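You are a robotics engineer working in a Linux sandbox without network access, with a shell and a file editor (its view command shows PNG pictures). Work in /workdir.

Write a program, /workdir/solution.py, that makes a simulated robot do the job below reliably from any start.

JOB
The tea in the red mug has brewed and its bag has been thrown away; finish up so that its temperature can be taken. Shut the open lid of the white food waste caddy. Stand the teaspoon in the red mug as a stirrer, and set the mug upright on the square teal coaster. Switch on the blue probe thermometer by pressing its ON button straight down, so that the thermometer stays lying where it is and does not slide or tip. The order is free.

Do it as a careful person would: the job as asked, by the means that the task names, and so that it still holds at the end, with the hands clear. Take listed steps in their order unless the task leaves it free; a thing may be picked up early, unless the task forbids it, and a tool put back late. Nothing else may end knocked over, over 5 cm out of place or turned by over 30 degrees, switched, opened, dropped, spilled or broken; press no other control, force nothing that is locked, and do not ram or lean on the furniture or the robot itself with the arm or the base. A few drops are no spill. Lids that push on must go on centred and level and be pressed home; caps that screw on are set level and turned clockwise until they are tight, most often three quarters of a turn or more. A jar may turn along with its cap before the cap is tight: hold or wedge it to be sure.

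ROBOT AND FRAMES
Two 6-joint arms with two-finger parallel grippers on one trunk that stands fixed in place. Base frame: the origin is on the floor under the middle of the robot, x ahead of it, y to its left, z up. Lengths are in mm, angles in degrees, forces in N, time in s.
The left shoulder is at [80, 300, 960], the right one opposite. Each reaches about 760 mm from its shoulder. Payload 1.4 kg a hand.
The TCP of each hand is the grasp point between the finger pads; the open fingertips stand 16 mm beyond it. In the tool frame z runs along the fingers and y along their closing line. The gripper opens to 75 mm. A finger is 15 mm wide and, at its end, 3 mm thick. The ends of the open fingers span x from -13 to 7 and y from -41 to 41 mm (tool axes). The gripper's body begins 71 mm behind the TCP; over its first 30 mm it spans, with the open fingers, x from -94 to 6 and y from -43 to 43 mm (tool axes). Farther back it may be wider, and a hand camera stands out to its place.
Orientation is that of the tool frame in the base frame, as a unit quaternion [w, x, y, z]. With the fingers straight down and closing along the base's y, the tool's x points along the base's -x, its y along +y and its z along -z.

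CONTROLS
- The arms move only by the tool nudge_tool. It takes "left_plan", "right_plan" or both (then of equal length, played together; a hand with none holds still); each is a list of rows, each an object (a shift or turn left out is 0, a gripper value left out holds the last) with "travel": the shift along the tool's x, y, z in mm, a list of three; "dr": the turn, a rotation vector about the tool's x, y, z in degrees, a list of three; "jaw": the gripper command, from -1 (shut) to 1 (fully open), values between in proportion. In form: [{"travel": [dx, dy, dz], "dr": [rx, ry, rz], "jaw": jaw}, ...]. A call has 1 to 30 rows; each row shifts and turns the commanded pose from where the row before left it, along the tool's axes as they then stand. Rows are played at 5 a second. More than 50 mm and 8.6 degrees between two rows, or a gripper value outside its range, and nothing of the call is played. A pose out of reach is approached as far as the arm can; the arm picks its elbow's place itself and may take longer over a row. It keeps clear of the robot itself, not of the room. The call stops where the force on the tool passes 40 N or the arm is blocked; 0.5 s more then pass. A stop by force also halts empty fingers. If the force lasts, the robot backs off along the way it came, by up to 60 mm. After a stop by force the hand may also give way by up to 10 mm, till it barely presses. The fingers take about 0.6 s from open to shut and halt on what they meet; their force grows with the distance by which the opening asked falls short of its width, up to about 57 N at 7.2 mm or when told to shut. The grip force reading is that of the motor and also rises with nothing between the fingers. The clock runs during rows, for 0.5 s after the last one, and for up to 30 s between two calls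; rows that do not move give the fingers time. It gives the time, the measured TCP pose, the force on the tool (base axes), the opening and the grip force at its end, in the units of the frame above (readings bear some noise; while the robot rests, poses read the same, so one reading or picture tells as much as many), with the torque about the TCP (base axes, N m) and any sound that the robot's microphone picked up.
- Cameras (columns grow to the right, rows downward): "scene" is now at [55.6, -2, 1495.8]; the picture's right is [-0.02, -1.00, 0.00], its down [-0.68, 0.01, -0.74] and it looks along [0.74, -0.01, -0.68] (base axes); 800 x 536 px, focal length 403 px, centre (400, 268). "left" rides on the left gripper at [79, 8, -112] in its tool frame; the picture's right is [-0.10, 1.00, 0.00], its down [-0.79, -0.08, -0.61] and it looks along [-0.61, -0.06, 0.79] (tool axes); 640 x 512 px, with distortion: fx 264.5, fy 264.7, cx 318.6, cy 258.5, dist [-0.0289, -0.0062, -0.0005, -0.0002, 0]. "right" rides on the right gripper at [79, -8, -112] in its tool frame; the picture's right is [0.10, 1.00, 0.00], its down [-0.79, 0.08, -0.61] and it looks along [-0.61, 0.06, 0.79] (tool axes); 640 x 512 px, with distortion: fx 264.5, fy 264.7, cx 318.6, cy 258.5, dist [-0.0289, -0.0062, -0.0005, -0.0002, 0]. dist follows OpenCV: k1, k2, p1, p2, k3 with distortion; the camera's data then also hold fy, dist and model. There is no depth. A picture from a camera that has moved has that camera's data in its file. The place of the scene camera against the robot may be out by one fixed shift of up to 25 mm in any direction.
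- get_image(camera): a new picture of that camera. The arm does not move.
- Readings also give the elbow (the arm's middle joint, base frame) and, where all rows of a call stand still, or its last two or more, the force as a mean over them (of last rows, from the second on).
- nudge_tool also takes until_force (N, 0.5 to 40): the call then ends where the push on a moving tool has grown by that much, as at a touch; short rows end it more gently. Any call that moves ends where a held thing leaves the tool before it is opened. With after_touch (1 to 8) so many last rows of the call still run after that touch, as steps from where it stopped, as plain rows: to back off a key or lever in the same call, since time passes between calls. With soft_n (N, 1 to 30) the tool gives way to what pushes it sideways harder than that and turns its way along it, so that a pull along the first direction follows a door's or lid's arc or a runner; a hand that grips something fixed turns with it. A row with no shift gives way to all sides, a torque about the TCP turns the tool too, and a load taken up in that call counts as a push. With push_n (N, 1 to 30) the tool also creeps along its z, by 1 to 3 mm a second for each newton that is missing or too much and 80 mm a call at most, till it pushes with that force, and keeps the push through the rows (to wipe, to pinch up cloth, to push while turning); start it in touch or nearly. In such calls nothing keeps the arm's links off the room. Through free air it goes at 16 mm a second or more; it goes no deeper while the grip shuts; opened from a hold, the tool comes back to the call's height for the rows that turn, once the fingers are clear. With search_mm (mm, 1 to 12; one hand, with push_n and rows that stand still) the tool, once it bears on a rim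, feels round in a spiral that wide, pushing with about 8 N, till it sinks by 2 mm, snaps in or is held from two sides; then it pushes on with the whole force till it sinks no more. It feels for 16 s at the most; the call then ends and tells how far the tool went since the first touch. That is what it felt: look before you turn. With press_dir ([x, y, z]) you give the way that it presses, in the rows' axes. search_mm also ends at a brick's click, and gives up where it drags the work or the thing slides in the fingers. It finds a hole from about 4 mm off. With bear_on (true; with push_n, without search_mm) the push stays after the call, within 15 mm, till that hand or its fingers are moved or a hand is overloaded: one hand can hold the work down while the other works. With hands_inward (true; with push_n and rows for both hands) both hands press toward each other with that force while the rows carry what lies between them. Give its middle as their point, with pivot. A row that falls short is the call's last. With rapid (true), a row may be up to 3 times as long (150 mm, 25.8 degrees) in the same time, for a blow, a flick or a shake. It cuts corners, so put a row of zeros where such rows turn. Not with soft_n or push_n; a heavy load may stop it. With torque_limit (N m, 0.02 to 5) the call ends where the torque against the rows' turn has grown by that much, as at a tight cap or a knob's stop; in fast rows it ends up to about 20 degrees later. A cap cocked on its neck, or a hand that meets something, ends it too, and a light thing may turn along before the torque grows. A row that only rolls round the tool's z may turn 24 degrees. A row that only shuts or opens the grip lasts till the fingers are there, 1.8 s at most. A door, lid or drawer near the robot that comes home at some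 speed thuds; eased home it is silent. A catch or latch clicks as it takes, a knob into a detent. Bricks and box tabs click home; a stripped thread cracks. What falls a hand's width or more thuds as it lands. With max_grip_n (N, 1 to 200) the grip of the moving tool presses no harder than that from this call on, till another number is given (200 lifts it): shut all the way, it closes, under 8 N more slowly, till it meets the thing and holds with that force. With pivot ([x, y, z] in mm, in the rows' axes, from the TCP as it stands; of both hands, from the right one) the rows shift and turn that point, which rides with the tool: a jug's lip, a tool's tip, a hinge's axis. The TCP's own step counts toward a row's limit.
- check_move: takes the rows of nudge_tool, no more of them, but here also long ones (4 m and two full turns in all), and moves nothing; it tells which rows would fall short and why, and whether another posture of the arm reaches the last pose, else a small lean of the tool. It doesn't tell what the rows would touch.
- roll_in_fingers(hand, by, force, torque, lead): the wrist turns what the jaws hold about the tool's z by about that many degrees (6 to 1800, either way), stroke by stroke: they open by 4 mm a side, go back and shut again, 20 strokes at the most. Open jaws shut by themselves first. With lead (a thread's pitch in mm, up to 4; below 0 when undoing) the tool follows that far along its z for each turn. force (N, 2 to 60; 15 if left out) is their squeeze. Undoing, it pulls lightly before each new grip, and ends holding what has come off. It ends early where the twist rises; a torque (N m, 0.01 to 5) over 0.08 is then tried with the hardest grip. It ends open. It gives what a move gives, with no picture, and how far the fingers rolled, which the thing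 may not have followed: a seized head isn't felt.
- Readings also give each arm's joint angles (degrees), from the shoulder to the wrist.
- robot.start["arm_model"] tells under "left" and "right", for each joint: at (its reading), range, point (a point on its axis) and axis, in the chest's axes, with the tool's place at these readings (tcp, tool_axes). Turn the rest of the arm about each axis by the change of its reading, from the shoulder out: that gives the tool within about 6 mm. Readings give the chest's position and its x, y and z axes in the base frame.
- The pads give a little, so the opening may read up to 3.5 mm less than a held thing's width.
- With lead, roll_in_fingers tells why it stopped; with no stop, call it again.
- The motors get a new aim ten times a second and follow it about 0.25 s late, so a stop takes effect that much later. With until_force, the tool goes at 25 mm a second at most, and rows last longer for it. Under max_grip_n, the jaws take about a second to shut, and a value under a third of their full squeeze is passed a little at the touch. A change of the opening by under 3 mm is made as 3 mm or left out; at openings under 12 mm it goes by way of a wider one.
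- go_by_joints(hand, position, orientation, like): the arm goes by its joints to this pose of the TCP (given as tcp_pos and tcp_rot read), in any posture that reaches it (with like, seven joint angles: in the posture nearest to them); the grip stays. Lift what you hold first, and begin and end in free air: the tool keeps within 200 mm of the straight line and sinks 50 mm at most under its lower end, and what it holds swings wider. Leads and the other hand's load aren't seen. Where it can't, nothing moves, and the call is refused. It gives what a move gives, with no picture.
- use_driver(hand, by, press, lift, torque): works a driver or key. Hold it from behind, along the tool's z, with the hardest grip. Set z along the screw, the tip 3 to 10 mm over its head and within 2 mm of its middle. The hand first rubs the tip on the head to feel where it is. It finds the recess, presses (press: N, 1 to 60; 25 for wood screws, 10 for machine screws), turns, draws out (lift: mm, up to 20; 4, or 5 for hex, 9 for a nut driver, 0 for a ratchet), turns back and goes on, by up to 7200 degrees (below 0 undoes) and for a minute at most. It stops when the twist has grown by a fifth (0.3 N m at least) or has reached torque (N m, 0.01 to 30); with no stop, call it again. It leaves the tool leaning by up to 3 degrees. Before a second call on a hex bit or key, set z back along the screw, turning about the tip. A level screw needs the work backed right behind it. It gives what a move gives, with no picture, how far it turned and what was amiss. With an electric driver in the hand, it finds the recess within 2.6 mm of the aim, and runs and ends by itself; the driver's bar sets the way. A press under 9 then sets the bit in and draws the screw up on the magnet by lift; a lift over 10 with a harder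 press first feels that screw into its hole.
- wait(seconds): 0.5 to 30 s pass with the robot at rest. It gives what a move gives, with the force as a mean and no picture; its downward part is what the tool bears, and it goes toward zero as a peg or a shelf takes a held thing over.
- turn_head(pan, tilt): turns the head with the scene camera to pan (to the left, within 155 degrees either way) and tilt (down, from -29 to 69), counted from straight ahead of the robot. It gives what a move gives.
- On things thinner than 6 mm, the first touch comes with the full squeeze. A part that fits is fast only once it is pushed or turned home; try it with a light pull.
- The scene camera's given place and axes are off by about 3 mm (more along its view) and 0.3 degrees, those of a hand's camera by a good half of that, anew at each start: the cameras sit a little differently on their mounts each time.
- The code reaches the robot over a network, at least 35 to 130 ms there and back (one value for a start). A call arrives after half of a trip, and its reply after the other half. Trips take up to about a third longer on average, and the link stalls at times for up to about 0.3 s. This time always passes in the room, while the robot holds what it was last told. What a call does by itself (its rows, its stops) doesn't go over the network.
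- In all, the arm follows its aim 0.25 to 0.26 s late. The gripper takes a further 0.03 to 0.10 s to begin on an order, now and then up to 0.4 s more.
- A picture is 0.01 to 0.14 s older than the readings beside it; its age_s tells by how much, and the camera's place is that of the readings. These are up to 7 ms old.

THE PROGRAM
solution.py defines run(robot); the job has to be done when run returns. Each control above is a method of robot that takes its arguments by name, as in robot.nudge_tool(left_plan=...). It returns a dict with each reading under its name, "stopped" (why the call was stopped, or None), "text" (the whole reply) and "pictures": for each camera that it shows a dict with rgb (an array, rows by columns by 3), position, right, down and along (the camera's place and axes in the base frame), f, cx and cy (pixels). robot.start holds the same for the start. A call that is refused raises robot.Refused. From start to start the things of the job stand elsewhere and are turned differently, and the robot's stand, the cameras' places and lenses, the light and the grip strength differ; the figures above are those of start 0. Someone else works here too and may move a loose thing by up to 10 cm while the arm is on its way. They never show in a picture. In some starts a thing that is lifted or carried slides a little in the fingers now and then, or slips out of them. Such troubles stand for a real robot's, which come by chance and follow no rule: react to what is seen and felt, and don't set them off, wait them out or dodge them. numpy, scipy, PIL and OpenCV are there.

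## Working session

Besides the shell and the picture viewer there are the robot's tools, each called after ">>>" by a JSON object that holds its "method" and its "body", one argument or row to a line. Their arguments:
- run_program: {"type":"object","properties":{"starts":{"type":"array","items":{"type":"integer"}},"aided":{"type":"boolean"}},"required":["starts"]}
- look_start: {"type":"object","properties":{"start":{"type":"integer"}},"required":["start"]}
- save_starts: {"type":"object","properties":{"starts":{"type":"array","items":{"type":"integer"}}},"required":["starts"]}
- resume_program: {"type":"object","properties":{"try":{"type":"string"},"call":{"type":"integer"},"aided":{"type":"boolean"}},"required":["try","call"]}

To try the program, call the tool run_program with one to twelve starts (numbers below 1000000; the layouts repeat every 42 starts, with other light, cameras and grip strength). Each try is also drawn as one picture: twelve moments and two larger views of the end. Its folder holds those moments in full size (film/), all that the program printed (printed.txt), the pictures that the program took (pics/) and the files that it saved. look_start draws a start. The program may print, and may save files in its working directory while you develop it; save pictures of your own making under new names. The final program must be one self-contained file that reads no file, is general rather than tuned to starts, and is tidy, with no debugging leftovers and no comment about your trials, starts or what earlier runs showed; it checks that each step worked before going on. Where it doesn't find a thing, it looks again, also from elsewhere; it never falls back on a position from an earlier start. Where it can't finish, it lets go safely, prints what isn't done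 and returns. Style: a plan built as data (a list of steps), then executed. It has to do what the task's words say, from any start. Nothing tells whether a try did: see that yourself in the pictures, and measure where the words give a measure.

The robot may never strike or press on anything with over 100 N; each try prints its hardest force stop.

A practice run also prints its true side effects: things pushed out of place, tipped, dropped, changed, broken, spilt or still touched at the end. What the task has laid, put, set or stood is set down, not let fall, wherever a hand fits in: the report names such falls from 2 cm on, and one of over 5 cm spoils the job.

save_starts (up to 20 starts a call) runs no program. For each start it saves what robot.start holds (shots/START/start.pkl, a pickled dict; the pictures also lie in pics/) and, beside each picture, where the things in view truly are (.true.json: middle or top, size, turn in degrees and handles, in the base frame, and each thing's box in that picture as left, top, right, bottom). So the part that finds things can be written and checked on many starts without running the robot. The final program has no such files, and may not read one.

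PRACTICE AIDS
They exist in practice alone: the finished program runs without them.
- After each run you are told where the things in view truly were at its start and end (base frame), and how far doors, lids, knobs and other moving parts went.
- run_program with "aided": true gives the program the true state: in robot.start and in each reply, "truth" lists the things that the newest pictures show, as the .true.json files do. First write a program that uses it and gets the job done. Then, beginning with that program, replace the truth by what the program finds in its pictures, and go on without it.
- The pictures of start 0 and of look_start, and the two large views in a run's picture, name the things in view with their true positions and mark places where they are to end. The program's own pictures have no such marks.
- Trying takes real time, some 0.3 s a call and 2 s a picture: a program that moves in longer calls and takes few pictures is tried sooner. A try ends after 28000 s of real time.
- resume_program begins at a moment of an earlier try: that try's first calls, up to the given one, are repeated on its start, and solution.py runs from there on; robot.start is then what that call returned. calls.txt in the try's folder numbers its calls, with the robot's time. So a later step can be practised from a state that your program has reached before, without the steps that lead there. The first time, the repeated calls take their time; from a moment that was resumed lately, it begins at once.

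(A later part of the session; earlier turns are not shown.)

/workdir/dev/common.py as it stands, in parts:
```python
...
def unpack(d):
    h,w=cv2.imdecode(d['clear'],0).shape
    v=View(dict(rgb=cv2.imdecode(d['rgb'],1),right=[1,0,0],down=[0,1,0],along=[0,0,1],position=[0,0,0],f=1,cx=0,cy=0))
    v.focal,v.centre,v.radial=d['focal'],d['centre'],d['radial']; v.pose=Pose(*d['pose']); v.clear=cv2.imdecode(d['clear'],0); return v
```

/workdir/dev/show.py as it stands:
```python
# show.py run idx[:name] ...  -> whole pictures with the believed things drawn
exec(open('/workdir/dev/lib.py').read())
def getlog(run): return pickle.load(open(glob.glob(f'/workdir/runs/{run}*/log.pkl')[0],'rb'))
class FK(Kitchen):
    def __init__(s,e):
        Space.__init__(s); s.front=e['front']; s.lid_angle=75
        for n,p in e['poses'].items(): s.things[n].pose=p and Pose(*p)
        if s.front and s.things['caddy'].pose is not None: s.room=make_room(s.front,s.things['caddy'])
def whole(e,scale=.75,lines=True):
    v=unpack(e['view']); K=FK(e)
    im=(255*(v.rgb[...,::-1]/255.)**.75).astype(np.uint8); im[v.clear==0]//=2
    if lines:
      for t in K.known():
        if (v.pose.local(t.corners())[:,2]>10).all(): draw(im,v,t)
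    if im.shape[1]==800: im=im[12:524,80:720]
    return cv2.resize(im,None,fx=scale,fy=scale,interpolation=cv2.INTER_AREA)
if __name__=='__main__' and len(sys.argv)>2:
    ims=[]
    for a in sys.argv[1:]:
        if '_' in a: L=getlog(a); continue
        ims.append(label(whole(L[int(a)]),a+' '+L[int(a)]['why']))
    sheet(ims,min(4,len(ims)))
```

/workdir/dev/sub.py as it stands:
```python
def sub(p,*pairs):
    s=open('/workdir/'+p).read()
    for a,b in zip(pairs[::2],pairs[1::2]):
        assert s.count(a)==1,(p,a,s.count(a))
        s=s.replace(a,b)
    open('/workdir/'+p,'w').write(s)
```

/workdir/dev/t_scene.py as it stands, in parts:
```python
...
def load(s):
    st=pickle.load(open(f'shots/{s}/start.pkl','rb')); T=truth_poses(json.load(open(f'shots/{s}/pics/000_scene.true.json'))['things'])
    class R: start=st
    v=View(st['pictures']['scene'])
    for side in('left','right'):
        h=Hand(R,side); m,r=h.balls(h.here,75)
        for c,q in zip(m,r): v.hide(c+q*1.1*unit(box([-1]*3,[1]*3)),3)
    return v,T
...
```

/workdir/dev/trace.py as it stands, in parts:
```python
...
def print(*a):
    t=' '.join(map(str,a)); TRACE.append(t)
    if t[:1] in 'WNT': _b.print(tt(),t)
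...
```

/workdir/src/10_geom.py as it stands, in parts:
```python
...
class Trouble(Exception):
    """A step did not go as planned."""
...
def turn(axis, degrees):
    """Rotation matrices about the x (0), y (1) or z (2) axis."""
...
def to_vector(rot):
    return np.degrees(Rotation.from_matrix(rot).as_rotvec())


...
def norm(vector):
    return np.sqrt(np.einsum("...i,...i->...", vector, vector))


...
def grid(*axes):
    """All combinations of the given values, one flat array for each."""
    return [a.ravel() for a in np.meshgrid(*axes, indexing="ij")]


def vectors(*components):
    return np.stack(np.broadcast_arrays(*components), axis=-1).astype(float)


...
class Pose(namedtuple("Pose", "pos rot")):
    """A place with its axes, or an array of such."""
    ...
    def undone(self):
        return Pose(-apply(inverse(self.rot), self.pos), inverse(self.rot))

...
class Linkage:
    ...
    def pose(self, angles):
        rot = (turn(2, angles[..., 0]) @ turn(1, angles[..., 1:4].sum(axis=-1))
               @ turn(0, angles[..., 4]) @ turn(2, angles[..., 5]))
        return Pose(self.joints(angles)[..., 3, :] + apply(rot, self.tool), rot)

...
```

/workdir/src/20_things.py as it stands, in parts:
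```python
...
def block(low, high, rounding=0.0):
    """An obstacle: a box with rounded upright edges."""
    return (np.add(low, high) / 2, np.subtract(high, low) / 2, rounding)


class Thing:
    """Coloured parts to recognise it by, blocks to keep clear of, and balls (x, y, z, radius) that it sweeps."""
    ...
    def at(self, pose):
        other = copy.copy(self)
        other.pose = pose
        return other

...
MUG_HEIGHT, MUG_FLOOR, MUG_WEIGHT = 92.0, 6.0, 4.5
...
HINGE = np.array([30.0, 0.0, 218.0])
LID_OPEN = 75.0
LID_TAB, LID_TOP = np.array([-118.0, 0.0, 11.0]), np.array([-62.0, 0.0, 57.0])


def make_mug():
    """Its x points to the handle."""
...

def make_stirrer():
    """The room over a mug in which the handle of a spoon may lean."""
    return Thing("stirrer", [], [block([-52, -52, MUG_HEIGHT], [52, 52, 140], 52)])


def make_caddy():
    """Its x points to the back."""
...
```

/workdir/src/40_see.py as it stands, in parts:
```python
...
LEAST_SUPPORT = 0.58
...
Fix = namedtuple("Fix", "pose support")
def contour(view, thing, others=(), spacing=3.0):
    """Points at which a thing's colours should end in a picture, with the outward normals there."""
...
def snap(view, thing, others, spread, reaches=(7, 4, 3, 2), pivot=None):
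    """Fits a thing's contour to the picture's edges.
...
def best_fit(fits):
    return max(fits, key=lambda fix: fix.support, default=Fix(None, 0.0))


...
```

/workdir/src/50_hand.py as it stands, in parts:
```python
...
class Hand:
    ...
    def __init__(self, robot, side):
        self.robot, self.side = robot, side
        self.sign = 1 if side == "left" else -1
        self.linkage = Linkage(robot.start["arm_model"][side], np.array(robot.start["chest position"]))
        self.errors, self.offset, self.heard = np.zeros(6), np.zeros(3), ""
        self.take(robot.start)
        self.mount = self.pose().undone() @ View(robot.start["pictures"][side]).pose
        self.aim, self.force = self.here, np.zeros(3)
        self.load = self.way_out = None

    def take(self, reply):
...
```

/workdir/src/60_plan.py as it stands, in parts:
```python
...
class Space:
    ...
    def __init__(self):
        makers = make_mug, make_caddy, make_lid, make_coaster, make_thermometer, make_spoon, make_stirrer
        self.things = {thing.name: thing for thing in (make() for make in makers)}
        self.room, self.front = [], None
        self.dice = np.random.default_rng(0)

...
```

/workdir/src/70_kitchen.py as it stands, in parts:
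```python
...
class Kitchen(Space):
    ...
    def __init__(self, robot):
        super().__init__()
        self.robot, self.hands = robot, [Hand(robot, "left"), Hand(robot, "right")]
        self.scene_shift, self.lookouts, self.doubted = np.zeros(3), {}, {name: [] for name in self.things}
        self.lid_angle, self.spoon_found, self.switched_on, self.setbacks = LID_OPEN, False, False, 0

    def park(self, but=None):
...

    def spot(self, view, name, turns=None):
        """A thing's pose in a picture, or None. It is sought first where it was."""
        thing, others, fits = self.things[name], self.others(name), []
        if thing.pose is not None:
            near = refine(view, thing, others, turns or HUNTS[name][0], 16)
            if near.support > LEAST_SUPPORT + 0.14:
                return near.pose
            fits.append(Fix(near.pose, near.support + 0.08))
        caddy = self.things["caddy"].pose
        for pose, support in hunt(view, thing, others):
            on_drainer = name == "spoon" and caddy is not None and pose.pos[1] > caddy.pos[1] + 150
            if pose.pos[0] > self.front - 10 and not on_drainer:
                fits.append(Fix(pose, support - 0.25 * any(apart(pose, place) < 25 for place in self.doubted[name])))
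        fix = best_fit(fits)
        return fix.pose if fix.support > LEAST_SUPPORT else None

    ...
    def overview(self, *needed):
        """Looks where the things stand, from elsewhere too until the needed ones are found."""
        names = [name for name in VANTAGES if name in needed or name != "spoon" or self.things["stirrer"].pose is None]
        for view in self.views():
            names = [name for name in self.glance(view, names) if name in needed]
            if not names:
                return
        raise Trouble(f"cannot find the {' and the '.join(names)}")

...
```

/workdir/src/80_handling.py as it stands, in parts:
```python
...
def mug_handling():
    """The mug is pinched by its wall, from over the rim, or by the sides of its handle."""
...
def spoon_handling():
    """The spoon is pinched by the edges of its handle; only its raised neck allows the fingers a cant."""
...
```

```bash
cd /workdir && cat dev/lib.py dev/common.py dev/t_hold2.py dev/t_plan.py; ls runs; cat tabl.py | head -30
```

```text
import glob,pickle,json,sys,time
for f in sorted(glob.glob('/workdir/src/*.py')): exec(compile(open(f).read(),f,'exec'))
exec(open('/workdir/dev/common.py').read())
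MAKE=dict(mug=make_mug,coaster=make_coaster,thermometer=make_thermometer,spoon=make_spoon,caddy=make_caddy,lid=make_lid)
def draw(im,view,thing,col=(0,255,255),s=1,off=(0,0)):
    eye=thing.pose.local(view.pose.pos)
    for p in thing.parts:
        for e in p.outline(eye):
            q=(view.project(thing.pose.carry(e))+.5-off)*s-.5
            if np.abs(q).max()<5000: cv2.line(im,tuple((q[0]*16).astype(int)),tuple((q[1]*16).astype(int)),col,1,cv2.LINE_AA,4)
def crop(view,thing,size=380,others=(),gamma=.7,pad=1.25,lines=True):
    q=view.project(thing.corners()); q=np.clip(q,-50,850); c=(q.min(0)+q.max(0))/2; r=(q.max(0)-q.min(0)).max()/2*pad; s=size/(2*r); off=c-r
    M=np.array([[s,0,(.5-off[0])*s-.5],[0,s,(.5-off[1])*s-.5]])
    im=cv2.warpAffine((255*(view.rgb[...,::-1]/255.)**gamma).astype(np.uint8),M,(size,size),flags=cv2.INTER_CUBIC)
    if lines: draw(im,view,thing,(0,255,255),s,off)
    for o in others: draw(im,view,o,(255,0,255),s,off)
    return im
def sheet(ims,cols,out='/tmp/s.png'):
    while len(ims)%cols: ims.append(ims[0]*0)
    cv2.imwrite(out,np.vstack([np.hstack(ims[i:i+cols]) for i in range(0,len(ims),cols)]))
def label(im,t): cv2.putText(im,t,(3,13),0,.42,(0,255,0)); return im
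def dots(view,thing,others=(),size=380,pad=1.15):
    q=view.project(thing.corners()); q=np.clip(q,-50,850); c=(q.min(0)+q.max(0))/2; r=(q.max(0)-q.min(0)).max()/2*pad; s=size/(2*r); off=c-r
    im=crop(view,thing,size,pad=pad,lines=False); line=contour(view,thing,others)
    for p,v in zip(line.pixels,clarity(view,line.pixels,line) if len(line.pixels) else []):
        cv2.circle(im,tuple((((p+.5-off)*s-.5)*16).astype(int)),24,(0,int(255*v),int(255*(1-v*v))),-1,cv2.LINE_AA,4)
    return im

import pickle
np.set_printoptions(precision=1,suppress=True,linewidth=160)
def truth_poses(truth):
    out={}
    for t in truth:
        n=t['name']; c=np.array(t['centre'],float)
        if n=='mug':
            c=c-19.5*along(t['yaw']); out['mug']=(c[0],c[1],t['yaw'],t['foot_top_z'][0],t['tilt'])
        if n=='probe thermometer': c=c-57.5*along(t['yaw'])
        if n in('coaster','teaspoon','probe thermometer'):
            out[{'teaspoon':'spoon','probe thermometer':'thermometer'}.get(n,n)]=(c[0],c[1],t['yaw'],t['foot_top_z'][0],t['tilt'])
        if n=='food waste caddy': out['caddy']=(c[0],c[1],t['yaw']+90,t['foot_top_z'][0],t['tilt'])
        if n=='caddy lid': out['lid']=t['now']; out.setdefault('caddy',(t['pivot'][0]-30,t['pivot'][1],0,900,0))
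    return out
def pack(view):
    d={k:v for k,v in view.__dict__.items() if k in('focal','centre','radial')}
    d['pose']=tuple(view.pose); d['rgb']=cv2.imencode('.png',view.rgb)[1]; d['clear']=cv2.imencode('.png',view.clear)[1]; return d
def unpack(d):
    h,w=cv2.imdecode(d['clear'],0).shape
    v=View(dict(rgb=cv2.imdecode(d['rgb'],1),right=[1,0,0],down=[0,1,0],along=[0,0,1],position=[0,0,0],f=1,cx=0,cy=0))
    v.focal,v.centre,v.radial=d['focal'],d['centre'],d['radial']; v.pose=Pose(*d['pose']); v.clear=cv2.imdecode(d['clear'],0); return v
exec(open('/workdir/dev/show.py').read().split("if __name__")[0])
name=sys.argv[1]; play=(spoon_handling() if name=='spoon' else mug_handling()).play
for run in sys.argv[2:]:
    L=getlog(run)
    for i,e in enumerate(L):
        if e['why']!='check_hold' or e['load']!=name: continue
        v=unpack(e['view']); K=FK(e); th=K.things[name]; tool=Pose(*e['tool']); hold=tool.undone()@th.pose; F=[]
        for swing,slide in zip(*grid((0,-12,12,-24,24),(0,-10,10))):
            g=th.at(tool@Pose(vectors(slide,0,0),turn(1,swing))@hold); F.append(snap(v,g,[],play,(20,14,9,6,3,2),Pose(tool.pos,g.pose.rot)))
        b=best_fit(F[1:]); d=lambda f:"%.2f sh %.2f d %2.0f a %2.0f"%(f.support,contour(v,th.at(f.pose)).share,norm(f.pose.pos-th.pose.pos),norm(to_vector(f.pose.rot@th.pose.rot.T)))
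        print(run,i,'x',(hold.rot[:,0]).round(1),'share %.2f'%contour(v,th).share,'|',d(F[0]),'|',d(b))
exec(open('/workdir/dev/lib.py').read())
def world(s):
    st=pickle.load(open(f'shots/{s}/start.pkl','rb')); T=truth_poses(json.load(open(f'shots/{s}/pics/000_scene.true.json'))['things'])
    class R: start=st
    K=Kitchen(R)
    for n,t in K.things.items():
        if n!='lid': t.pose=lying(*T[n][:4])
    K.things['lid'].pose=K.things['caddy'].pose@lid_pose(0)
    K.front=T['caddy'][0]-285; K.room=make_room(K.front,K.things['caddy']); return K
def fake_move(K,thing,handling,goals,entries,target):
    hand,grasp,place,entry,final=first_move(K,thing,handling,goals,entries)
    a=thing.pose@grasp.tool; b=place@grasp.tool
    K.log+=f" {hand.side[0].upper()}({grasp.tool.pos[0]:.0f},p{180-a.tilt:.0f}{'' if grasp.lifts else ' drag'}{' short' if grasp.opening==36 else ''}{' handle' if grasp.opening==40 else ''})"+(f">p{180-b.tilt:.0f}" if final else f">{place.pos[0]:.0f},{place.pos[1]:.0f},{place.yaw:.0f}")
    hand.load=thing,grasp.tool.undone(); hand.opening=10; hand.follow=lambda *a,**k:None; entry=entry*grasp.lifts
    hand.here=hand.angles(a+handling.height*UP*grasp.lifts)
    try:
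        if place.tilt>40: K.travel(hand,b+entry)
    except Trouble as e: K.log+=' NOWAY'
    hand.load=None; thing.pose=place; K.final=final
move=fake_move
if len(sys.argv)>1:
  for s in eval(sys.argv[1]):
    K=world(s); K.log=f'{s:2d}'; t=time.time()
    for act in (move_mug,move_spoon):
        K.final=False; K.log+=' |'
        try:
            for i in range(4):
                act(K)
                if K.final: break
        except Trouble as e: K.log+=' FAIL'
    print(K.log,'%.0fs'%(time.time()-t),flush=True)
003_start0
004_start0
004_start3
004_start4
005_start6
006_start2
006_start6
007_start1
007_start6
008_start5
009_start14
009_start2
010_start0
011_start11
011_start17
011_start19
011_start22
011_start30
011_start7
012_start8
013_start19
013_start3
014_start3
015_start17
015_start22
015_start30
015_start4
016_start11
016_start20
016_start22
016_start29
016_start4
016_start6
016_start7
016_start9
import json,glob,sys,pickle
ss=sorted(int(p.split('/')[1]) for p in glob.glob('shots/*'))
for s in ss:
    t=json.load(open(f'shots/{s}/pics/000_scene.true.json'))['things']
    d=pickle.load(open(f'shots/{s}/start.pkl','rb'))
    T={x['name']:x for x in t}
    o=f'{s:3d} '
    for n in ['food waste caddy','mug','teaspoon','coaster','probe thermometer']:
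        if n in T:
            x=T[n]; o+=f"{n[:3]} {x['centre'][0]:.0f},{x['centre'][1]:.0f},{x['yaw']:.0f} {[int(v) for v in x['size']]}|"
        else: o+=f'{n[:3]} none|'
    l=T.get('caddy lid')
    if l: o+=f" lid {l['now']} {l['shut_open']} z{T['mug']['foot_top_z'][0]}"
    print(o)
```

```bash
cd /workdir && python dev/odd.py 016 | cut -c1-200 | head -120
```

```text
== 016_start11 mRp58 sRp0 | 0.70 | right p11 -2.0 | 278 END 41 cpu 53 real 742
== 016_start20 mRp58 sRp10 | 0.21 0.26 0.20 0.24 0.26 0.19 0.22 0.24 0.18 0.21 0.27 0.20 0.25 0.22 0.17 0.20 0.24 0.20 0.18 0.22 0.16 0.25 0.27 0.14 0.21 0.24 0.18 0.20 0.22 0.21 0.24 0.22 0.20 0.22 0
 259   #33 hold w 11.3 sup 0.67 shift [ 3.  1. 13.] turn [ -0. -14.  -0.] z 1076 err [-6, -10, 59] yaw 143 tilt 75/92
While trying to stand the teaspoon in the mug: cannot find the spoon
While trying to stand the teaspoon in the mug: cannot find the spoon
While trying to stand the teaspoon in the mug: cannot find the spoon
While trying to stand the teaspoon in the mug: cannot find the spoon
While trying to stand the teaspoon in the mug: cannot find the spoon
While trying to stand the teaspoon in the mug: cannot find the spoon
While trying to stand the teaspoon in the mug: cannot find the spoon
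While trying to stand the teaspoon in the mug: cannot find the spoon
While trying to stand the teaspoon in the mug: cannot find the spoon
While trying to stand the teaspoon in the mug: cannot find the spoon
While trying to stand the teaspoon in the mug: cannot find the spoon
While trying to stand the teaspoon in the mug: cannot find the spoon
While trying to stand the teaspoon in the mug: cannot find the spoon
While trying to stand the teaspoon in the mug: cannot find the spoon
While trying to stand the teaspoon in the mug: cannot find the spoon
While trying to stand the teaspoon in the mug: cannot find the spoon
While trying to stand the teaspoon in the mug: cannot find the spoon
Not done: stand the teaspoon in the mug
== 016_start22 mLp66drag mLp58 mRp58 mRp58 sLp40 sRp30 sRp40 sRp10 sRp0 sRp10 sLp10 sLp0 sLp0 | 0.28 0.30 0.18 0.33 0.83 0.31 0.87 | right p8 -6.0 | 1203 END 137 cpu 235 real 2740
 123   #18 inspect spoon r sup 0.74 dz 0 moved 6 err [-190, -364, 0] yaw 74 tilt 0/0
While trying to set the mug on the coaster: the right arm was stopped (stopped in row 9 (right hand): the held thing left the tool; the commanded pose is now the measured one)
 322   #38 glance mug S sup 0.89 dz -1 moved 42 err [4, -1, 0] yaw 0 tilt 0/0
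 369   #42 hold w 10.7 sup 0.79 shift [ 14.   1. -12.] turn [ 0. -9. -1.] z 909 err [1, -4, 11] yaw -1 tilt 8/13
 375   #43 hold w 10.7 sup 0.76 shift [11. -2. -7.] turn [-2. -8.  0.] z 914 err [0, -4, 11] yaw -1 tilt 9/13
 393   #45 glance coaster S sup 0.63 dz 6 moved 22 err [3, -5, 0] yaw 1 tilt 0/0
 393   #45 glance spoon S sup 0.75 dz 0 moved 325 err [0, -1, 0] yaw 1 tilt 0/0
While trying to set the mug on the coaster: no grasp takes the mug where it has to go
While trying to set the mug on the coaster: no grasp takes the mug where it has to go
While trying to set the mug on the coaster: no grasp takes the mug where it has to go
While trying to stand the teaspoon in the mug: the spoon is not where it was
 556   #64 glance spoon S sup 0.80 dz 6 moved 72 err [2, -1, 0] yaw 0 tilt 0/0
While trying to stand the teaspoon in the mug: the right arm was stopped (stopped in row 5 (right hand): the held thing left the tool; the commanded pose is now the measured one)
 656   #74 glance spoon S sup 0.89 dz 6 moved 18 err [0, -7, 0] yaw -0 tilt 0/0
While trying to stand the teaspoon in the mug: the right arm was stopped (stopped in row 4 (right hand): the held thing left the tool; the commanded pose is now the measured one)
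 724   #82 glance spoon S sup 0.91 dz 0 moved 0 err [1, -7, 0] yaw -0 tilt 0/0
 847   #98 inspect mug l sup 0.88 dz 3 moved 16 err [-3, -11, 0] yaw 6 tilt 0/0
 847   handle err [-3, -11, 0] yaw 6 tilt 0/0
While trying to set the mug on the coaster: no grasp takes the mug where it has to go
 878   #101 inspect mug l sup 0.87 dz 0 moved 15 err [-3, -12, 0] yaw 6 tilt 0/0
 878   handle err [-3, -12, 0] yaw 2 tilt 0/0
While trying to set the mug on the coaster: no grasp takes the mug where it has to go
 888   #102 glance spoon S sup 0.63 dz -6 moved 0 err [-301, 345, -11] yaw 88 tilt 0/115
While trying to set the mug on the coaster: no grasp takes the mug where it has to go
 921   #105 glance spoon S sup 0.77 dz -0 moved 16 err [-301, 328, -11] yaw 88 tilt 0/115
While trying to set the mug on the coaster: no grasp takes the mug where it has to go
While trying to set the mug on the coaster: no grasp takes the mug where it has to go
1026   #117 inspect mug l sup 0.86 dz -2 moved 19 err [-3, -12, 0] yaw 5 tilt 0/0
1026   handle err [-3, -12, 0] yaw 2 tilt 0/0
While trying to set the mug on the coaster: no grasp takes the mug where it has to go
While trying to set the mug on the coaster: no grasp takes the mug where it has to go
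1117   #126 inspect spoon l sup 0.74 dz -5 moved 11 err [-310, 321, -11] yaw 81 tilt 0/115
While trying to stand the teaspoon in the mug: the spoon is not where it was
1133   #128 glance spoon S sup 0.77 dz -0 moved 18 err [-306, 304, -11] yaw 81 tilt 0/115
1138   #129 inspect spoon l sup 0.78 dz -13 moved 17 err [-307, 287, -11] yaw 79 tilt 0/115
1148   #130 track spoon l sup 0.74 dz -3 moved 13 err [-294, 291, -11] yaw 67 tilt 0/115
While trying to stand the teaspoon in the mug: the fingers did not get hold of the spoon
1168   #131 glance spoon S sup 0.74 dz 6 moved 24 err [-301, 271, -11] yaw 86 tilt 0/115
1173   #132 inspect spoon l sup 0.75 dz 6 moved 7 err [-308, 269, -11] yaw 80 tilt 0/115
While trying to stand the teaspoon in the mug: the spoon is not where it was
Not done: set the mug on the coaster
== 016_start29 mRp66drag mRp58 sLp16 sRp40 sRp20 | 0.36 0.68 | right p14 -4.0 | 413 END 61 cpu 62 real 1145
 128   #22 track mug r sup 0.72 dz 1 moved 5 err [11, 1, 0] yaw 2 tilt 0/0
 203   #31 hold w 7.2 sup 0.81 shift [13. 11.  4.] turn [  4.  -6. -13.] z 922 err [10, -3, 13] yaw 1 tilt 7/8
While trying to set the mug on the coaster: a pose is out of the right arm's reach
== 016_start4 mLp58 mRp50 sRp16 sRp0 | 0.96 | right p8 -2.0 | 370 END 54 cpu 56 real 966
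 180   #25 hold w 10.5 sup 0.73 shift [ 7. -1. -5.] turn [-1. -4. -0.] z 907 err [3, 7, 8] yaw 0 tilt 4/8
 282   #39 hold w 8.2 sup 0.77 shift [-1.  1.  1.] turn [-0.  1.  2.] z 931 err [-6, -1, 4] yaw 3 tilt 1/9
 289   #40 hold w 8.2 sup 0.93 shift [ 0. -0. -0.] turn [-1. -1.  1.] z 928 err [0, 3, 3] yaw 4 tilt 2/9
== 016_start6 mRp66drag mRp58 sLp10 sLp20 sLp0 | 0.82 | right p8 -2.0 | 427 END 58 cpu 64 real 1132
  60   lid 76.6 sup 0.59 true 75.0
While trying to stand the teaspoon in the mug: the left arm was stopped (stopped in row 5 (left hand): the held thing left the tool; the commanded pose is now the measured one)
 297   #40 glance spoon S sup 0.96 dz 0 moved 58 err [4, -2, 0] yaw 0 tilt 0/0
== 016_start7 mLp58 mRp58 mRp58 sRp16 sRp0 | 0.74 | right p23 -2.0 | 429 END 59 cpu 59 real 1062
 158   #23 hold w 10.3 sup 0.76 shift [ 16.   2. -12.] turn [  0. -10.  -1.] z 909 err [-4, -3, 11] yaw -1 tilt 10/14
 163   #24 hold w 10.1 sup 0.70 shift [ 8. -1. -5.] turn [-1. -5.  1.] z 914 err [0, 0, 8] yaw 0 tilt 5/10
While trying to set the mug on the coaster: a pose is out of the right arm's reach
== 016_start9 mRp50 sRp30 sRp20 | 0.80 | right p8 -6.0 | 312 END 46 cpu 50 real 761
  60   lid 74.3 sup 0.65 true 75.0
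 216   #31 hold w 7.5 sup 0.84 shift [-4.  1. -4.] turn [ 0. 19. -0.] z 924 err [-3, -1, 22] yaw 0 tilt 19/18
```

```bash
cd /workdir && grep -n -i "left the tool" -B1 -A2 runs/016_start22/calls.txt runs/016_start6/calls.txt | cut -c1-330 | head -30; grep -h "inspect spoon" runs/01[456]*/trace.txt | awk '{print $7}' | sort | tr '\n' ' '; echo; python tabl.py | awk '{print}' | sed -e 's/\[[^]]*\]//g' | head -32
```

```text
0.74 0.74 0.75 0.78 0.94 0.94 0.94 0.94 0.95 0.95 0.95 0.95 0.96 0.96 0.96 0.96 0.96 0.96 0.97 0.97 0.97 0.97 0.97 0.97 0.97 0.98 0.98 0.99 0.99 0.99 0.99 
  0 foo 660,200,-90 |mug 643,-1,-178 |tea 402,82,111 |coa 537,-219,155 |pro 427,-207,81 | lid 75.0  z900.0
  1 foo 660,300,-90 |mug 607,-5,71 |tea 466,67,143 |coa 643,-228,-83 |pro 432,-161,-126 | lid 75.0  z900.0
  2 foo 710,150,-90 |mug 534,-42,46 |tea 526,79,162 |coa 723,-271,-129 |pro 483,-273,-104 | lid 75.0  z900.0
  3 foo 660,250,-90 |mug 661,-84,162 |tea 488,111,-42 |coa 650,-289,14 |pro 476,-250,-66 | lid 75.0  z900.0
  4 foo 660,200,-90 |mug 684,20,161 |tea 433,-21,-150 |coa 636,-284,78 |pro 481,-314,-68 | lid 75.0  z900.0
  5 foo 660,200,-90 |mug 634,-41,-167 |tea 432,138,-22 |coa 605,-207,-110 |pro 451,-225,86 | lid 75.0  z900.0
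  6 foo 660,200,-90 |mug 706,-37,-15 |tea 423,69,121 |coa 540,-173,172 |pro 450,-198,-94 | lid 75.0  z900.0
  7 foo 710,250,-90 |mug 710,94,-176 |tea 453,20,120 |coa 699,-172,59 |pro 541,-139,-88 | lid 75.0  z900.0
  8 foo 660,100,-90 |mug 539,-226,-34 |tea 451,28,99 |coa 687,-209,7 |pro 402,-378,-97 | lid 75.0  z900.0
  9 foo 660,150,-90 |mug 649,-180,-106 |tea 514,-95,-172 |coa 628,-397,149 |pro 428,-323,-116 | lid 75.0  z900.0
 10 foo 660,200,-90 |mug 571,-114,3 |tea 553,51,16 |coa 667,-311,49 |pro 436,-297,-55 | lid 75.0  z900.0
 11 foo none|mug 584,-193,-1 |tea 426,-104,89 |coa 723,-272,-97 |pro 486,-436,-123 | lid 75.0  z900.0
 12 foo 660,150,-90 |mug 690,-90,47 |tea 488,-56,63 |coa 687,-337,-23 |pro 464,-350,-82 | lid 75.0  z900.0
 13 foo 660,150,-90 |mug 558,-50,105 |tea 457,74,-90 |coa 578,-246,-26 |pro 431,-341,-104 | lid 75.0  z900.0
 14 foo 660,200,-90 |mug 657,-22,113 |tea 429,122,110 |coa 670,-298,73 |pro 497,-205,119 | lid 75.0  z900.0
 15 foo 660,200,-90 |mug 608,47,-173 |tea 473,30,92 |coa 576,-181,135 |pro 419,-195,-102 | lid 75.0  z900.0
 16 foo 660,250,-90 |mug 629,30,-94 |tea 511,32,62 |coa 626,-307,119 |pro 459,-205,-113 | lid 75.0  z900.0
 17 foo 660,300,-90 |mug 523,117,117 |tea 391,89,-90 |coa 696,-163,-83 |pro 477,-119,-178 | lid 75.0  z900.0
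 18 foo 660,200,-90 |mug 616,-34,-180 |tea 484,45,-47 |coa 638,-213,90 |pro 498,-250,-69 | lid 75.0  z900.0
 19 foo 710,250,-90 |mug 758,44,-58 |tea 605,71,160 |coa 701,-297,96 |pro 507,-223,-90 | lid 75.0  z900.0
 20 foo 660,250,-90 |mug 559,33,-28 |tea 403,17,117 |coa 674,-124,-42 |pro 451,-179,166 | lid 75.0  z900.0
 21 foo 660,200,-90 |mug 644,-60,8 |tea 493,74,-17 |coa 617,-244,-155 |pro 476,-228,-75 | lid 75.0  z900.0
 22 foo 710,350,-90 |mug 728,167,93 |tea 600,119,-168 |coa 743,-64,-55 |pro 491,-40,48 | lid 75.0  z900.0
 23 foo 660,250,-90 |mug 595,15,93 |tea 452,-11,150 |coa 663,-300,-157 |pro 476,-173,45 | lid 75.0  z900.0
 24 foo 660,200,-90 |mug 523,-18,-152 |tea 403,-83,77 |coa 617,-234,-150 |pro 427,-311,-104 | lid 75.0  z900.0
 25 foo 660,200,-90 |mug 657,-38,-44 |tea 419,27,-99 |coa 691,-319,29 |pro 500,-197,158 | lid 75.0  z900.0
 26 foo 660,150,-90 |mug 559,-85,66 |tea 431,3,89 |coa 716,-281,-63 |pro 510,-334,-107 | lid 75.0  z900.0
 27 foo 660,250,-90 |mug 610,47,-89 |tea 498,143,-1 |coa 594,-135,86 |pro 442,-164,-96 | lid 75.0  z900.0
 28 foo 660,200,-90 |mug 640,18,-125 |tea 490,139,110 |coa 639,-176,-55 |pro 472,-319,-72 | lid 75.0  z900.0
 29 foo 710,200,-90 |mug 724,-114,-46 |tea 549,175,29 |coa 695,-267,-124 |pro 472,-185,-92 | lid 75.0  z900.0
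 30 foo 660,300,-90 |mug 592,-53,45 |tea 436,8,29 |coa 695,-242,9 |pro 472,-177,-13 | lid 75.0  z900.0
 31 foo 660,200,-90 |mug 662,27,-12 |tea 509,60,-52 |coa 696,-293,-112 |pro 495,-196,72 | lid 75.0  z900.0
```

```bash
cd /workdir && cat > /tmp/a.py <<'E'
exec(open('/workdir/dev/show.py').read().split("if __name__")[0])
for d in sorted(glob.glob('runs/01[3456]*')):
    try: L=pickle.load(open(d+'/log.pkl','rb'))
    except: continue
    e=L[-1]; print(d, e['front'], e['T'].get('caddy',[0])[0]-285, e['poses']['caddy'][0][0]-285)
E
python /tmp/a.py; head -c 1500 runs/016_start6/calls.txt; grep -c . runs/016_start6/calls.txt; grep -n -i "stop" runs/016_start6/calls.txt | head
```

```text
runs/013_start19 431.0 425.0 435.2558115241836
runs/013_start3 379.0 375.0 379.26539845977493
runs/014_start3 373.0 375.0 375.0533096793015
runs/015_start17 379.0 375.0 376.54154460615405
runs/015_start22 431.0 426.0 427.094983333477
runs/015_start30 379.0 375.0 379.9704063338604
runs/015_start4 381.0 375.0 380.39146040567505
runs/016_start11 375.0 375.0 379.1559496881812
runs/016_start20 381.0 378.0 378.17745386750573
runs/016_start22 427.0 425.0 426.87975451540547
runs/016_start29 433.0 430.0 432.7757804586853
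runs/016_start4 379.0 375.0 380.4845177821438
runs/016_start6 383.0 377.0 379.738157484153
runs/016_start7 429.0 425.0 432.88236713253025
runs/016_start9 379.0 375.0 378.48641748331636
1 1.9 s nudge_tool
2 4.1 s nudge_tool
3 4.2 s get_image
4 7.2 s nudge_tool
5 7.3 s get_image
6 12.3 s nudge_tool
7 12.4 s get_image
8 15.0 s nudge_tool
9 16.8 s nudge_tool
10 19.1 s nudge_tool
11 19.2 s get_image
12 22.1 s nudge_tool
13 22.3 s get_image
14 27.2 s nudge_tool
15 27.3 s get_image
16 29.9 s nudge_tool
17 31.1 s turn_head
18 31.2 s get_image
19 31.4 s get_image
20 32.9 s get_image
21 36.7 s get_image
22 47.5 s get_image
23 51.0 s get_image
24 52.7 s get_image
25 59.7 s nudge_tool
26 59.8 s get_image
27 62.4 s nudge_tool
28 67.8 s nudge_tool
29 73.1 s nudge_tool
30 73.2 s get_image
31 75.5 s nudge_tool
32 77.1 s nudge_tool
33 78.3 s nudge_tool
34 85.0 s nudge_tool
35 87.8 s nudge_tool
36 89.2 s nudge_tool
37 91.5 s nudge_tool
38 95.7 s nudge_tool
39 95.8 s get_image
40 102.8 s nudge_tool
41 103.0 s get_image
42 109.3 s nudge_tool
43 109.4 s get_image
44 115.7 s nudge_tool
45 115.8 s get_image
46 120.7 s nudge_tool
47 120.8 s get_image
48 126.7 s nudge_tool
49 126.8 s get_image
50 131.1 s nudge_tool
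51 131.2 s get_image
52 140.2 s nudge_tool
53 141.6 s nudge_tool
54 141.7 s get_image
55 146.9 s nudge_tool
56 150.8 s nudge_tool
57 150.9 s get_image
58 152.6 s nudge_tool
59 153.6 s nudge_tool
60 154.6 s nudge_tool
61 155.7 s nudge_tool
62 156.7 s nudge_tool
63 157.7 s nudge_tool
64 160.0 s nudge_tool
65 161.0 s nudge_tool
66 162.6 s nudge_tool
67 164.2 s nudge_tool
68 164.4 s get_image
69 167.0 s nudge_tool
70 167.1 s get_image
71 167.4 s get_image
72 168.9 s nudge_to212
```

```bash
cd /workdir && cat > dev/t_hold3.py <<'E'
exec(open('/workdir/dev/show.py').read().split("if __name__")[0])
name=sys.argv[1]; play=(spoon_handling() if name=='spoon' else mug_handling()).play
for run in sys.argv[2:]:
    L=getlog(run)
    for i,e in enumerate(L):
        if e['why']!='check_hold' or e['load']!=name: continue
        v=unpack(e['view']); K=FK(e); th=K.things[name]; tool=Pose(*e['tool']); hold=tool.undone()@th.pose
        def fit(swing,slide,R):
            g=th.at(tool@Pose(vectors(slide,0,0),turn(1,swing))@hold); return snap(v,g,[],play,R,Pose(tool.pos,g.pose.rot))
        a=fit(0,0,(6,4,3,2)); w=fit(0,0,(20,14,9,6,3,2))
        b=best_fit([fit(s,t,(20,14,9,6,3,2)) for s,t in zip(*grid((0,-12,12,-24,24),(0,-10,10)))])
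        T=e['T'].get(name)
        d=lambda f:"%.2f d%2.0f a%2.0f t%3.0f"%(f.support,norm(f.pose.pos-th.pose.pos),norm(to_vector(f.pose.rot@th.pose.rot.T)),f.pose.tilt)
        print(run[1:3]+'_'+run[9:],i,'sh %.2f t%3.0f true %3.0f'%(contour(v,th).share,th.pose.tilt,T[4] if T else -1),'|',d(a),'|',d(w),'|',d(b))
E
(python dev/t_hold3.py spoon 014_start3 015_start17 015_start22 015_start30 015_start4 016_start11 016_start20 > /tmp/o1 &  python dev/t_hold3.py spoon 016_start22 016_start29 016_start4 016_start6 016_start7 016_start9 > /tmp/o2; wait); cat /tmp/o1 /tmp/o2; nproc
```

```text
14_3 29 sh 0.19 t  0 true   0 | 0.45 d 2 a 2 t  2 | 0.28 d 8 a 6 t  6 | 0.40 d 3 a 1 t  1
14_3 30 sh 0.18 t  0 true   0 | 0.59 d 3 a 1 t  1 | 0.58 d 3 a 1 t  1 | 0.73 d35 a38 t 38
14_3 35 sh 0.66 t  0 true   2 | 0.71 d 3 a 2 t  2 | 0.71 d 3 a 2 t  2 | 0.78 d 5 a 5 t  5
14_3 36 sh 0.64 t  0 true   1 | 0.77 d 1 a 1 t  1 | 0.80 d 1 a 1 t  1 | 0.86 d 4 a 6 t  6
14_3 41 sh 0.71 t  0 true   1 | 0.95 d 3 a 1 t  1 | 0.96 d 3 a 1 t  1 | 0.96 d 2 a 3 t  3
14_3 42 sh 0.72 t 90 true  91 | 0.86 d 1 a 1 t 90 | 0.85 d 1 a 1 t 91 | 0.87 d 3 a 2 t 88
15_17 31 sh 0.20 t  1 true   1 | 0.56 d 3 a 2 t  2 | 0.56 d 3 a 2 t  2 | 0.57 d39 a40 t 40
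15_17 32 sh 0.39 t  4 true  33 | 0.45 d 2 a 1 t  4 | 0.70 d 3 a 4 t  7 | 0.70 d 3 a 4 t  7
15_17 37 sh 0.68 t  0 true   1 | 0.83 d 2 a 1 t  1 | 0.83 d 2 a 2 t  2 | 0.85 d 2 a 4 t  4
15_17 38 sh 0.68 t  0 true   1 | 0.77 d 1 a 1 t  1 | 0.77 d 1 a 1 t  1 | 0.79 d 3 a 5 t  5
15_17 43 sh 0.77 t  0 true   2 | 0.88 d 3 a 1 t  1 | 0.88 d 3 a 1 t  1 | 0.88 d 3 a 1 t  1
15_17 44 sh 0.76 t105 true 110 | 0.64 d 2 a 3 t102 | 0.77 d 4 a 4 t109 | 0.79 d 5 a 3 t108
15_22 65 sh 0.83 t  0 true   1 | 0.72 d 4 a 2 t  2 | 0.71 d 4 a 2 t  2 | 0.76 d 5 a11 t 10
15_22 66 sh 0.82 t  0 true   1 | 0.75 d 2 a 1 t  1 | 0.70 d 1 a 4 t  3 | 0.73 d 2 a 1 t  0
15_22 71 sh 0.25 t  0 true   1 | 0.42 d 1 a 1 t  1 | 0.37 d 5 a 7 t  7 | 0.45 d15 a15 t 15
15_22 72 sh 0.28 t  1 true   0 | 0.52 d 2 a 1 t  0 | 0.34 d 8 a 7 t  6 | 0.54 d23 a22 t 23
15_22 77 sh 0.59 t  0 true   0 | 0.92 d 1 a 1 t  1 | 0.92 d 1 a 1 t  1 | 0.94 d 2 a 1 t  1
15_22 78 sh 0.61 t 90 true  91 | 0.74 d 1 a 1 t 91 | 0.75 d 1 a 1 t 91 | 0.75 d 1 a 1 t 91
15_30 29 sh 0.43 t  0 true   4 | 0.52 d 2 a 2 t  2 | 0.54 d 2 a 2 t  2 | 0.55 d 6 a10 t 10
15_30 30 sh 0.42 t  0 true   5 | 0.56 d 1 a 1 t  2 | 0.67 d 1 a 2 t  2 | 0.67 d 1 a 2 t  2
15_30 35 sh 0.57 t  0 true   1 | 0.88 d 3 a 1 t  1 | 0.88 d 3 a 1 t  1 | 0.90 d 2 a 5 t  5
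15_30 36 sh 0.58 t 74 true  74 | 0.78 d 1 a 2 t 75 | 0.77 d 0 a 0 t 74 | 0.78 d 1 a 2 t 76
15_4 36 sh 0.66 t  0 true   5 | 0.63 d 6 a12 t 12 | 0.67 d 5 a 2 t  1 | 0.87 d 5 a 9 t  9
15_4 37 sh 0.64 t  0 true   5 | 0.91 d 1 a 2 t  2 | 0.92 d 1 a 3 t  2 | 0.92 d 1 a 3 t  2
15_4 42 sh 0.59 t  0 true   1 | 0.91 d 2 a 2 t  2 | 0.89 d 3 a 1 t  1 | 0.90 d 3 a 4 t  4
15_4 43 sh 0.59 t 81 true  81 | 0.87 d 1 a 1 t 80 | 0.85 d 0 a 0 t 81 | 0.87 d 1 a 1 t 80
16_11 32 sh 0.58 t  1 true   1 | 0.84 d 2 a 1 t  1 | 0.85 d 2 a 1 t  1 | 0.85 d 3 a 2 t  2
16_11 33 sh 0.60 t 89 true  89 | 0.82 d 2 a 1 t 89 | 0.80 d 2 a 0 t 89 | 0.84 d 2 a 2 t 91
16_20 32 sh 0.66 t  0 true   1 | 0.78 d 3 a 4 t  4 | 0.79 d 3 a 5 t  4 | 0.79 d 3 a 5 t  4
16_20 33 sh 0.64 t 89 true  92 | 0.80 d 1 a 1 t 89 | 0.66 d15 a16 t 74 | 0.81 d 4 a 5 t 94
16_22 58 sh 0.70 t  0 true   1 | 0.66 d 1 a 1 t  1 | 0.66 d 1 a 1 t  1 | 0.67 d 2 a 2 t  2
16_22 59 sh 0.73 t  0 true   1 | 0.48 d 2 a 1 t  0 | 0.58 d 6 a 5 t  5 | 0.61 d 7 a 7 t  7
16_22 67 sh 0.25 t  0 true   0 | 0.42 d 2 a 1 t  0 | 0.39 d 2 a 1 t  0 | 0.47 d18 a15 t 15
16_22 68 sh 0.25 t  0 true   2 | 0.55 d 2 a 2 t  2 | 0.55 d 5 a 5 t  5 | 0.55 d 5 a 5 t  5
16_22 73 sh 0.67 t  1 true   2 | 0.92 d 3 a 1 t  1 | 0.93 d 3 a 1 t  1 | 0.95 d 6 a 6 t  5
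16_22 77 sh 0.59 t  0 true   1 | 0.86 d 2 a 1 t  1 | 0.86 d 2 a 1 t  1 | 0.88 d 3 a 3 t  3
16_22 85 sh 0.67 t  0 true   1 | 0.91 d 4 a 2 t  1 | 0.91 d 4 a 2 t  1 | 0.92 d 4 a 2 t  1
16_22 86 sh 0.68 t 97 true  98 | 0.70 d 0 a 1 t 98 | 0.68 d 1 a 1 t 98 | 0.73 d 8 a 6 t104
16_29 39 sh 0.44 t  1 true   1 | 0.97 d 2 a 3 t  3 | 0.97 d 2 a 2 t  3 | 0.98 d 5 a16 t 15
16_29 40 sh 0.44 t  0 true   1 | 0.89 d 2 a 3 t  3 | 0.89 d 2 a 2 t  2 | 0.93 d 5 a 6 t  5
16_29 45 sh 0.21 t  0 true   0 | 0.00 d 0 a 0 t  0 | 0.00 d 0 a 0 t  0 | 0.42 d30 a22 t 22
16_29 46 sh 0.21 t  0 true   1 | 0.45 d 1 a 1 t  1 | 0.37 d 7 a 6 t  6 | 0.76 d22 a20 t 20
16_29 51 sh 0.71 t  0 true   1 | 0.92 d 4 a 2 t  1 | 0.92 d 4 a 2 t  1 | 0.93 d 4 a 2 t  2
16_29 52 sh 0.71 t 98 true  98 | 0.80 d 1 a 1 t 97 | 0.80 d 1 a 1 t 97 | 0.81 d 1 a 2 t 96
16_4 39 sh 0.66 t  0 true   9 | 0.78 d 2 a 2 t  1 | 0.78 d 2 a 2 t  1 | 0.79 d 2 a 2 t  2
16_4 40 sh 0.66 t  0 true   9 | 0.92 d 0 a 2 t  2 | 0.91 d 0 a 2 t  2 | 0.93 d 0 a 2 t  1
16_4 45 sh 0.60 t  0 true   0 | 0.88 d 2 a 1 t  1 | 0.88 d 2 a 1 t  1 | 0.88 d 2 a 1 t  1
16_4 46 sh 0.60 t 81 true  81 | 0.85 d 2 a 2 t 80 | 0.85 d 2 a 2 t 80 | 0.86 d 2 a 8 t 74
16_6 39 sh 0.59 t  0 true   0 | 0.91 d 2 a 1 t  1 | 0.91 d 2 a 1 t  1 | 0.93 d 4 a 7 t  7
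16_6 43 sh 0.68 t  0 true   0 | 0.76 d 1 a 1 t  1 | 0.75 d 1 a 1 t  1 | 0.75 d 3 a 5 t  5
16_6 44 sh 0.66 t  1 true   1 | 0.66 d 1 a 0 t  1 | 0.67 d 1 a 0 t  1 | 0.68 d 2 a 4 t  4
16_6 49 sh 0.61 t  0 true   0 | 0.85 d 2 a 2 t  2 | 0.85 d 2 a 1 t  2 | 0.86 d 2 a 1 t  2
16_6 50 sh 0.60 t 90 true  89 | 0.95 d 1 a 1 t 90 | 0.96 d 1 a 1 t 90 | 0.96 d 1 a 1 t 91
16_7 44 sh 0.58 t  0 true   0 | 0.88 d 1 a 2 t  1 | 0.88 d 1 a 2 t  1 | 0.92 d 4 a 9 t  8
16_7 45 sh 0.60 t  0 true   1 | 0.95 d 2 a 0 t  0 | 0.95 d 2 a 0 t  0 | 0.96 d 2 a 1 t  1
16_7 50 sh 0.59 t  0 true   0 | 0.89 d 1 a 1 t  1 | 0.91 d 1 a 1 t  1 | 0.91 d 1 a 1 t  1
16_7 51 sh 0.59 t 82 true  81 | 0.75 d 0 a 2 t 80 | 0.76 d 0 a 2 t 80 | 0.80 d 4 a 9 t 73
16_9 31 sh 0.70 t  0 true  18 | 0.41 d 4 a 4 t  4 | 0.44 d12 a13 t 13 | 0.84 d 6 a21 t 21
16_9 32 sh 0.68 t  0 true   1 | 0.90 d 1 a 1 t  1 | 0.89 d 1 a 1 t  1 | 0.90 d 1 a 1 t  1
16_9 37 sh 0.59 t  0 true   2 | 0.67 d 4 a 2 t  2 | 0.84 d 7 a 0 t  0 | 0.85 d 7 a 1 t  1
16_9 38 sh 0.65 t 65 true  66 | 0.80 d 2 a 1 t 66 | 0.82 d 3 a 2 t 67 | 0.83 d 4 a 4 t 69
2
```

```bash
cd /workdir && cp -r src /tmp/src_016 && cat > /tmp/e.py <<'E'
exec(open('/workdir/dev/sub.py').read())
sub('src/20_things.py','''def make_stirrer():
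    """The room over a mug in which the handle of a spoon may lean."""
    return Thing("stirrer", [], [block([-52, -52, MUG_HEIGHT], [52, 52, 140], 52)])


''','',
'''LID_OPEN = 75.0
''','''LID_OPEN = 75.0
STIRRER_ROOM = block([-52, -52, MUG_HEIGHT], [52, 52, 140], 52)
''')
sub('src/50_hand.py','''        self.load = self.way_out = None
''','''        self.load, self.slipped, self.way_out = None, False, None
''',
'''                self.aim, self.force = self.here, np.zeros(3)
                raise Trouble(f"the {self.side} arm was stopped''','''                self.aim, self.force = self.here, np.zeros(3)
                self.slipped = self.load is not None and "left the tool" in str(why)
                raise Trouble(f"the {self.side} arm was stopped''')
sub('src/60_plan.py',', make_spoon, make_stirrer',', make_spoon')
sub('src/70_kitchen.py','''        self.lid_angle, self.spoon_found, self.switched_on, self.setbacks = LID_OPEN, False, False, 0
''','''        self.lid_angle, self.spoon_found, self.stirred, self.switched_on = LID_OPEN, False, False, False
        self.setbacks = 0

    def expect_stirrer(self, stirred):
        """Notes whether the spoon should be standing in the mug, where its handle then needs room."""
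        self.stirred = stirred
        self.things["mug"].blocks = make_mug().blocks + [STIRRER_ROOM] * stirred
        if stirred:
            self.things["spoon"].pose = None
''',
'pose.pos[0] > self.front - 10 and','pose.pos[0] > self.front + 4 and',
'''name != "spoon" or self.things["stirrer"].pose is None]''','''name != "spoon" or not self.stirred]''',
'''    def spot(self, view, name, turns=None):
        """A thing's pose in a picture, or None. It is sought first where it was."""
''','''    def spot(self, view, name, turns=None, least=LEAST_SUPPORT):
        """A thing's pose in a picture, or None. It is sought first where it was."""
''',
'''            if near.support > LEAST_SUPPORT + 0.14:''','''            if near.support > max(least, LEAST_SUPPORT + 0.14):''',
'''            fits.append(Fix(near.pose, near.support + 0.08))''','''            fits.append(Fix(near.pose, near.support + 0.08 * (least == LEAST_SUPPORT)))''',
'''fix.support > LEAST_SUPPORT else None''','''fix.support > least else None''')
E
python /tmp/e.py; grep -n "stirrer" src/*.py
```

```text
src/40_see.py:212:def stirrer_support(view, spoon, mug):
src/70_kitchen.py:33:    def expect_stirrer(self, stirred):
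src/90_job.py:42:    kitchen.things["stirrer"].pose, kitchen.spoon_found = None, True
src/90_job.py:138:    if apart(mug.pose, coaster.pose) < (10 if kitchen.things["stirrer"].pose is None else 20):
src/90_job.py:147:    mug, kitchen.things["stirrer"].pose = kitchen.things["mug"], None
src/90_job.py:152:def stirrer_is_seen(kitchen):
src/90_job.py:159:        if pose is not None and stirrer_support(view, kitchen.things["spoon"], pose) > 0.55:
src/90_job.py:166:    spoon, stirrer = kitchen.things["spoon"], kitchen.things["stirrer"]
src/90_job.py:168:        spoon.pose, stirrer.pose = None, kitchen.things["mug"].pose
src/90_job.py:169:        if stirrer_is_seen(kitchen):
```

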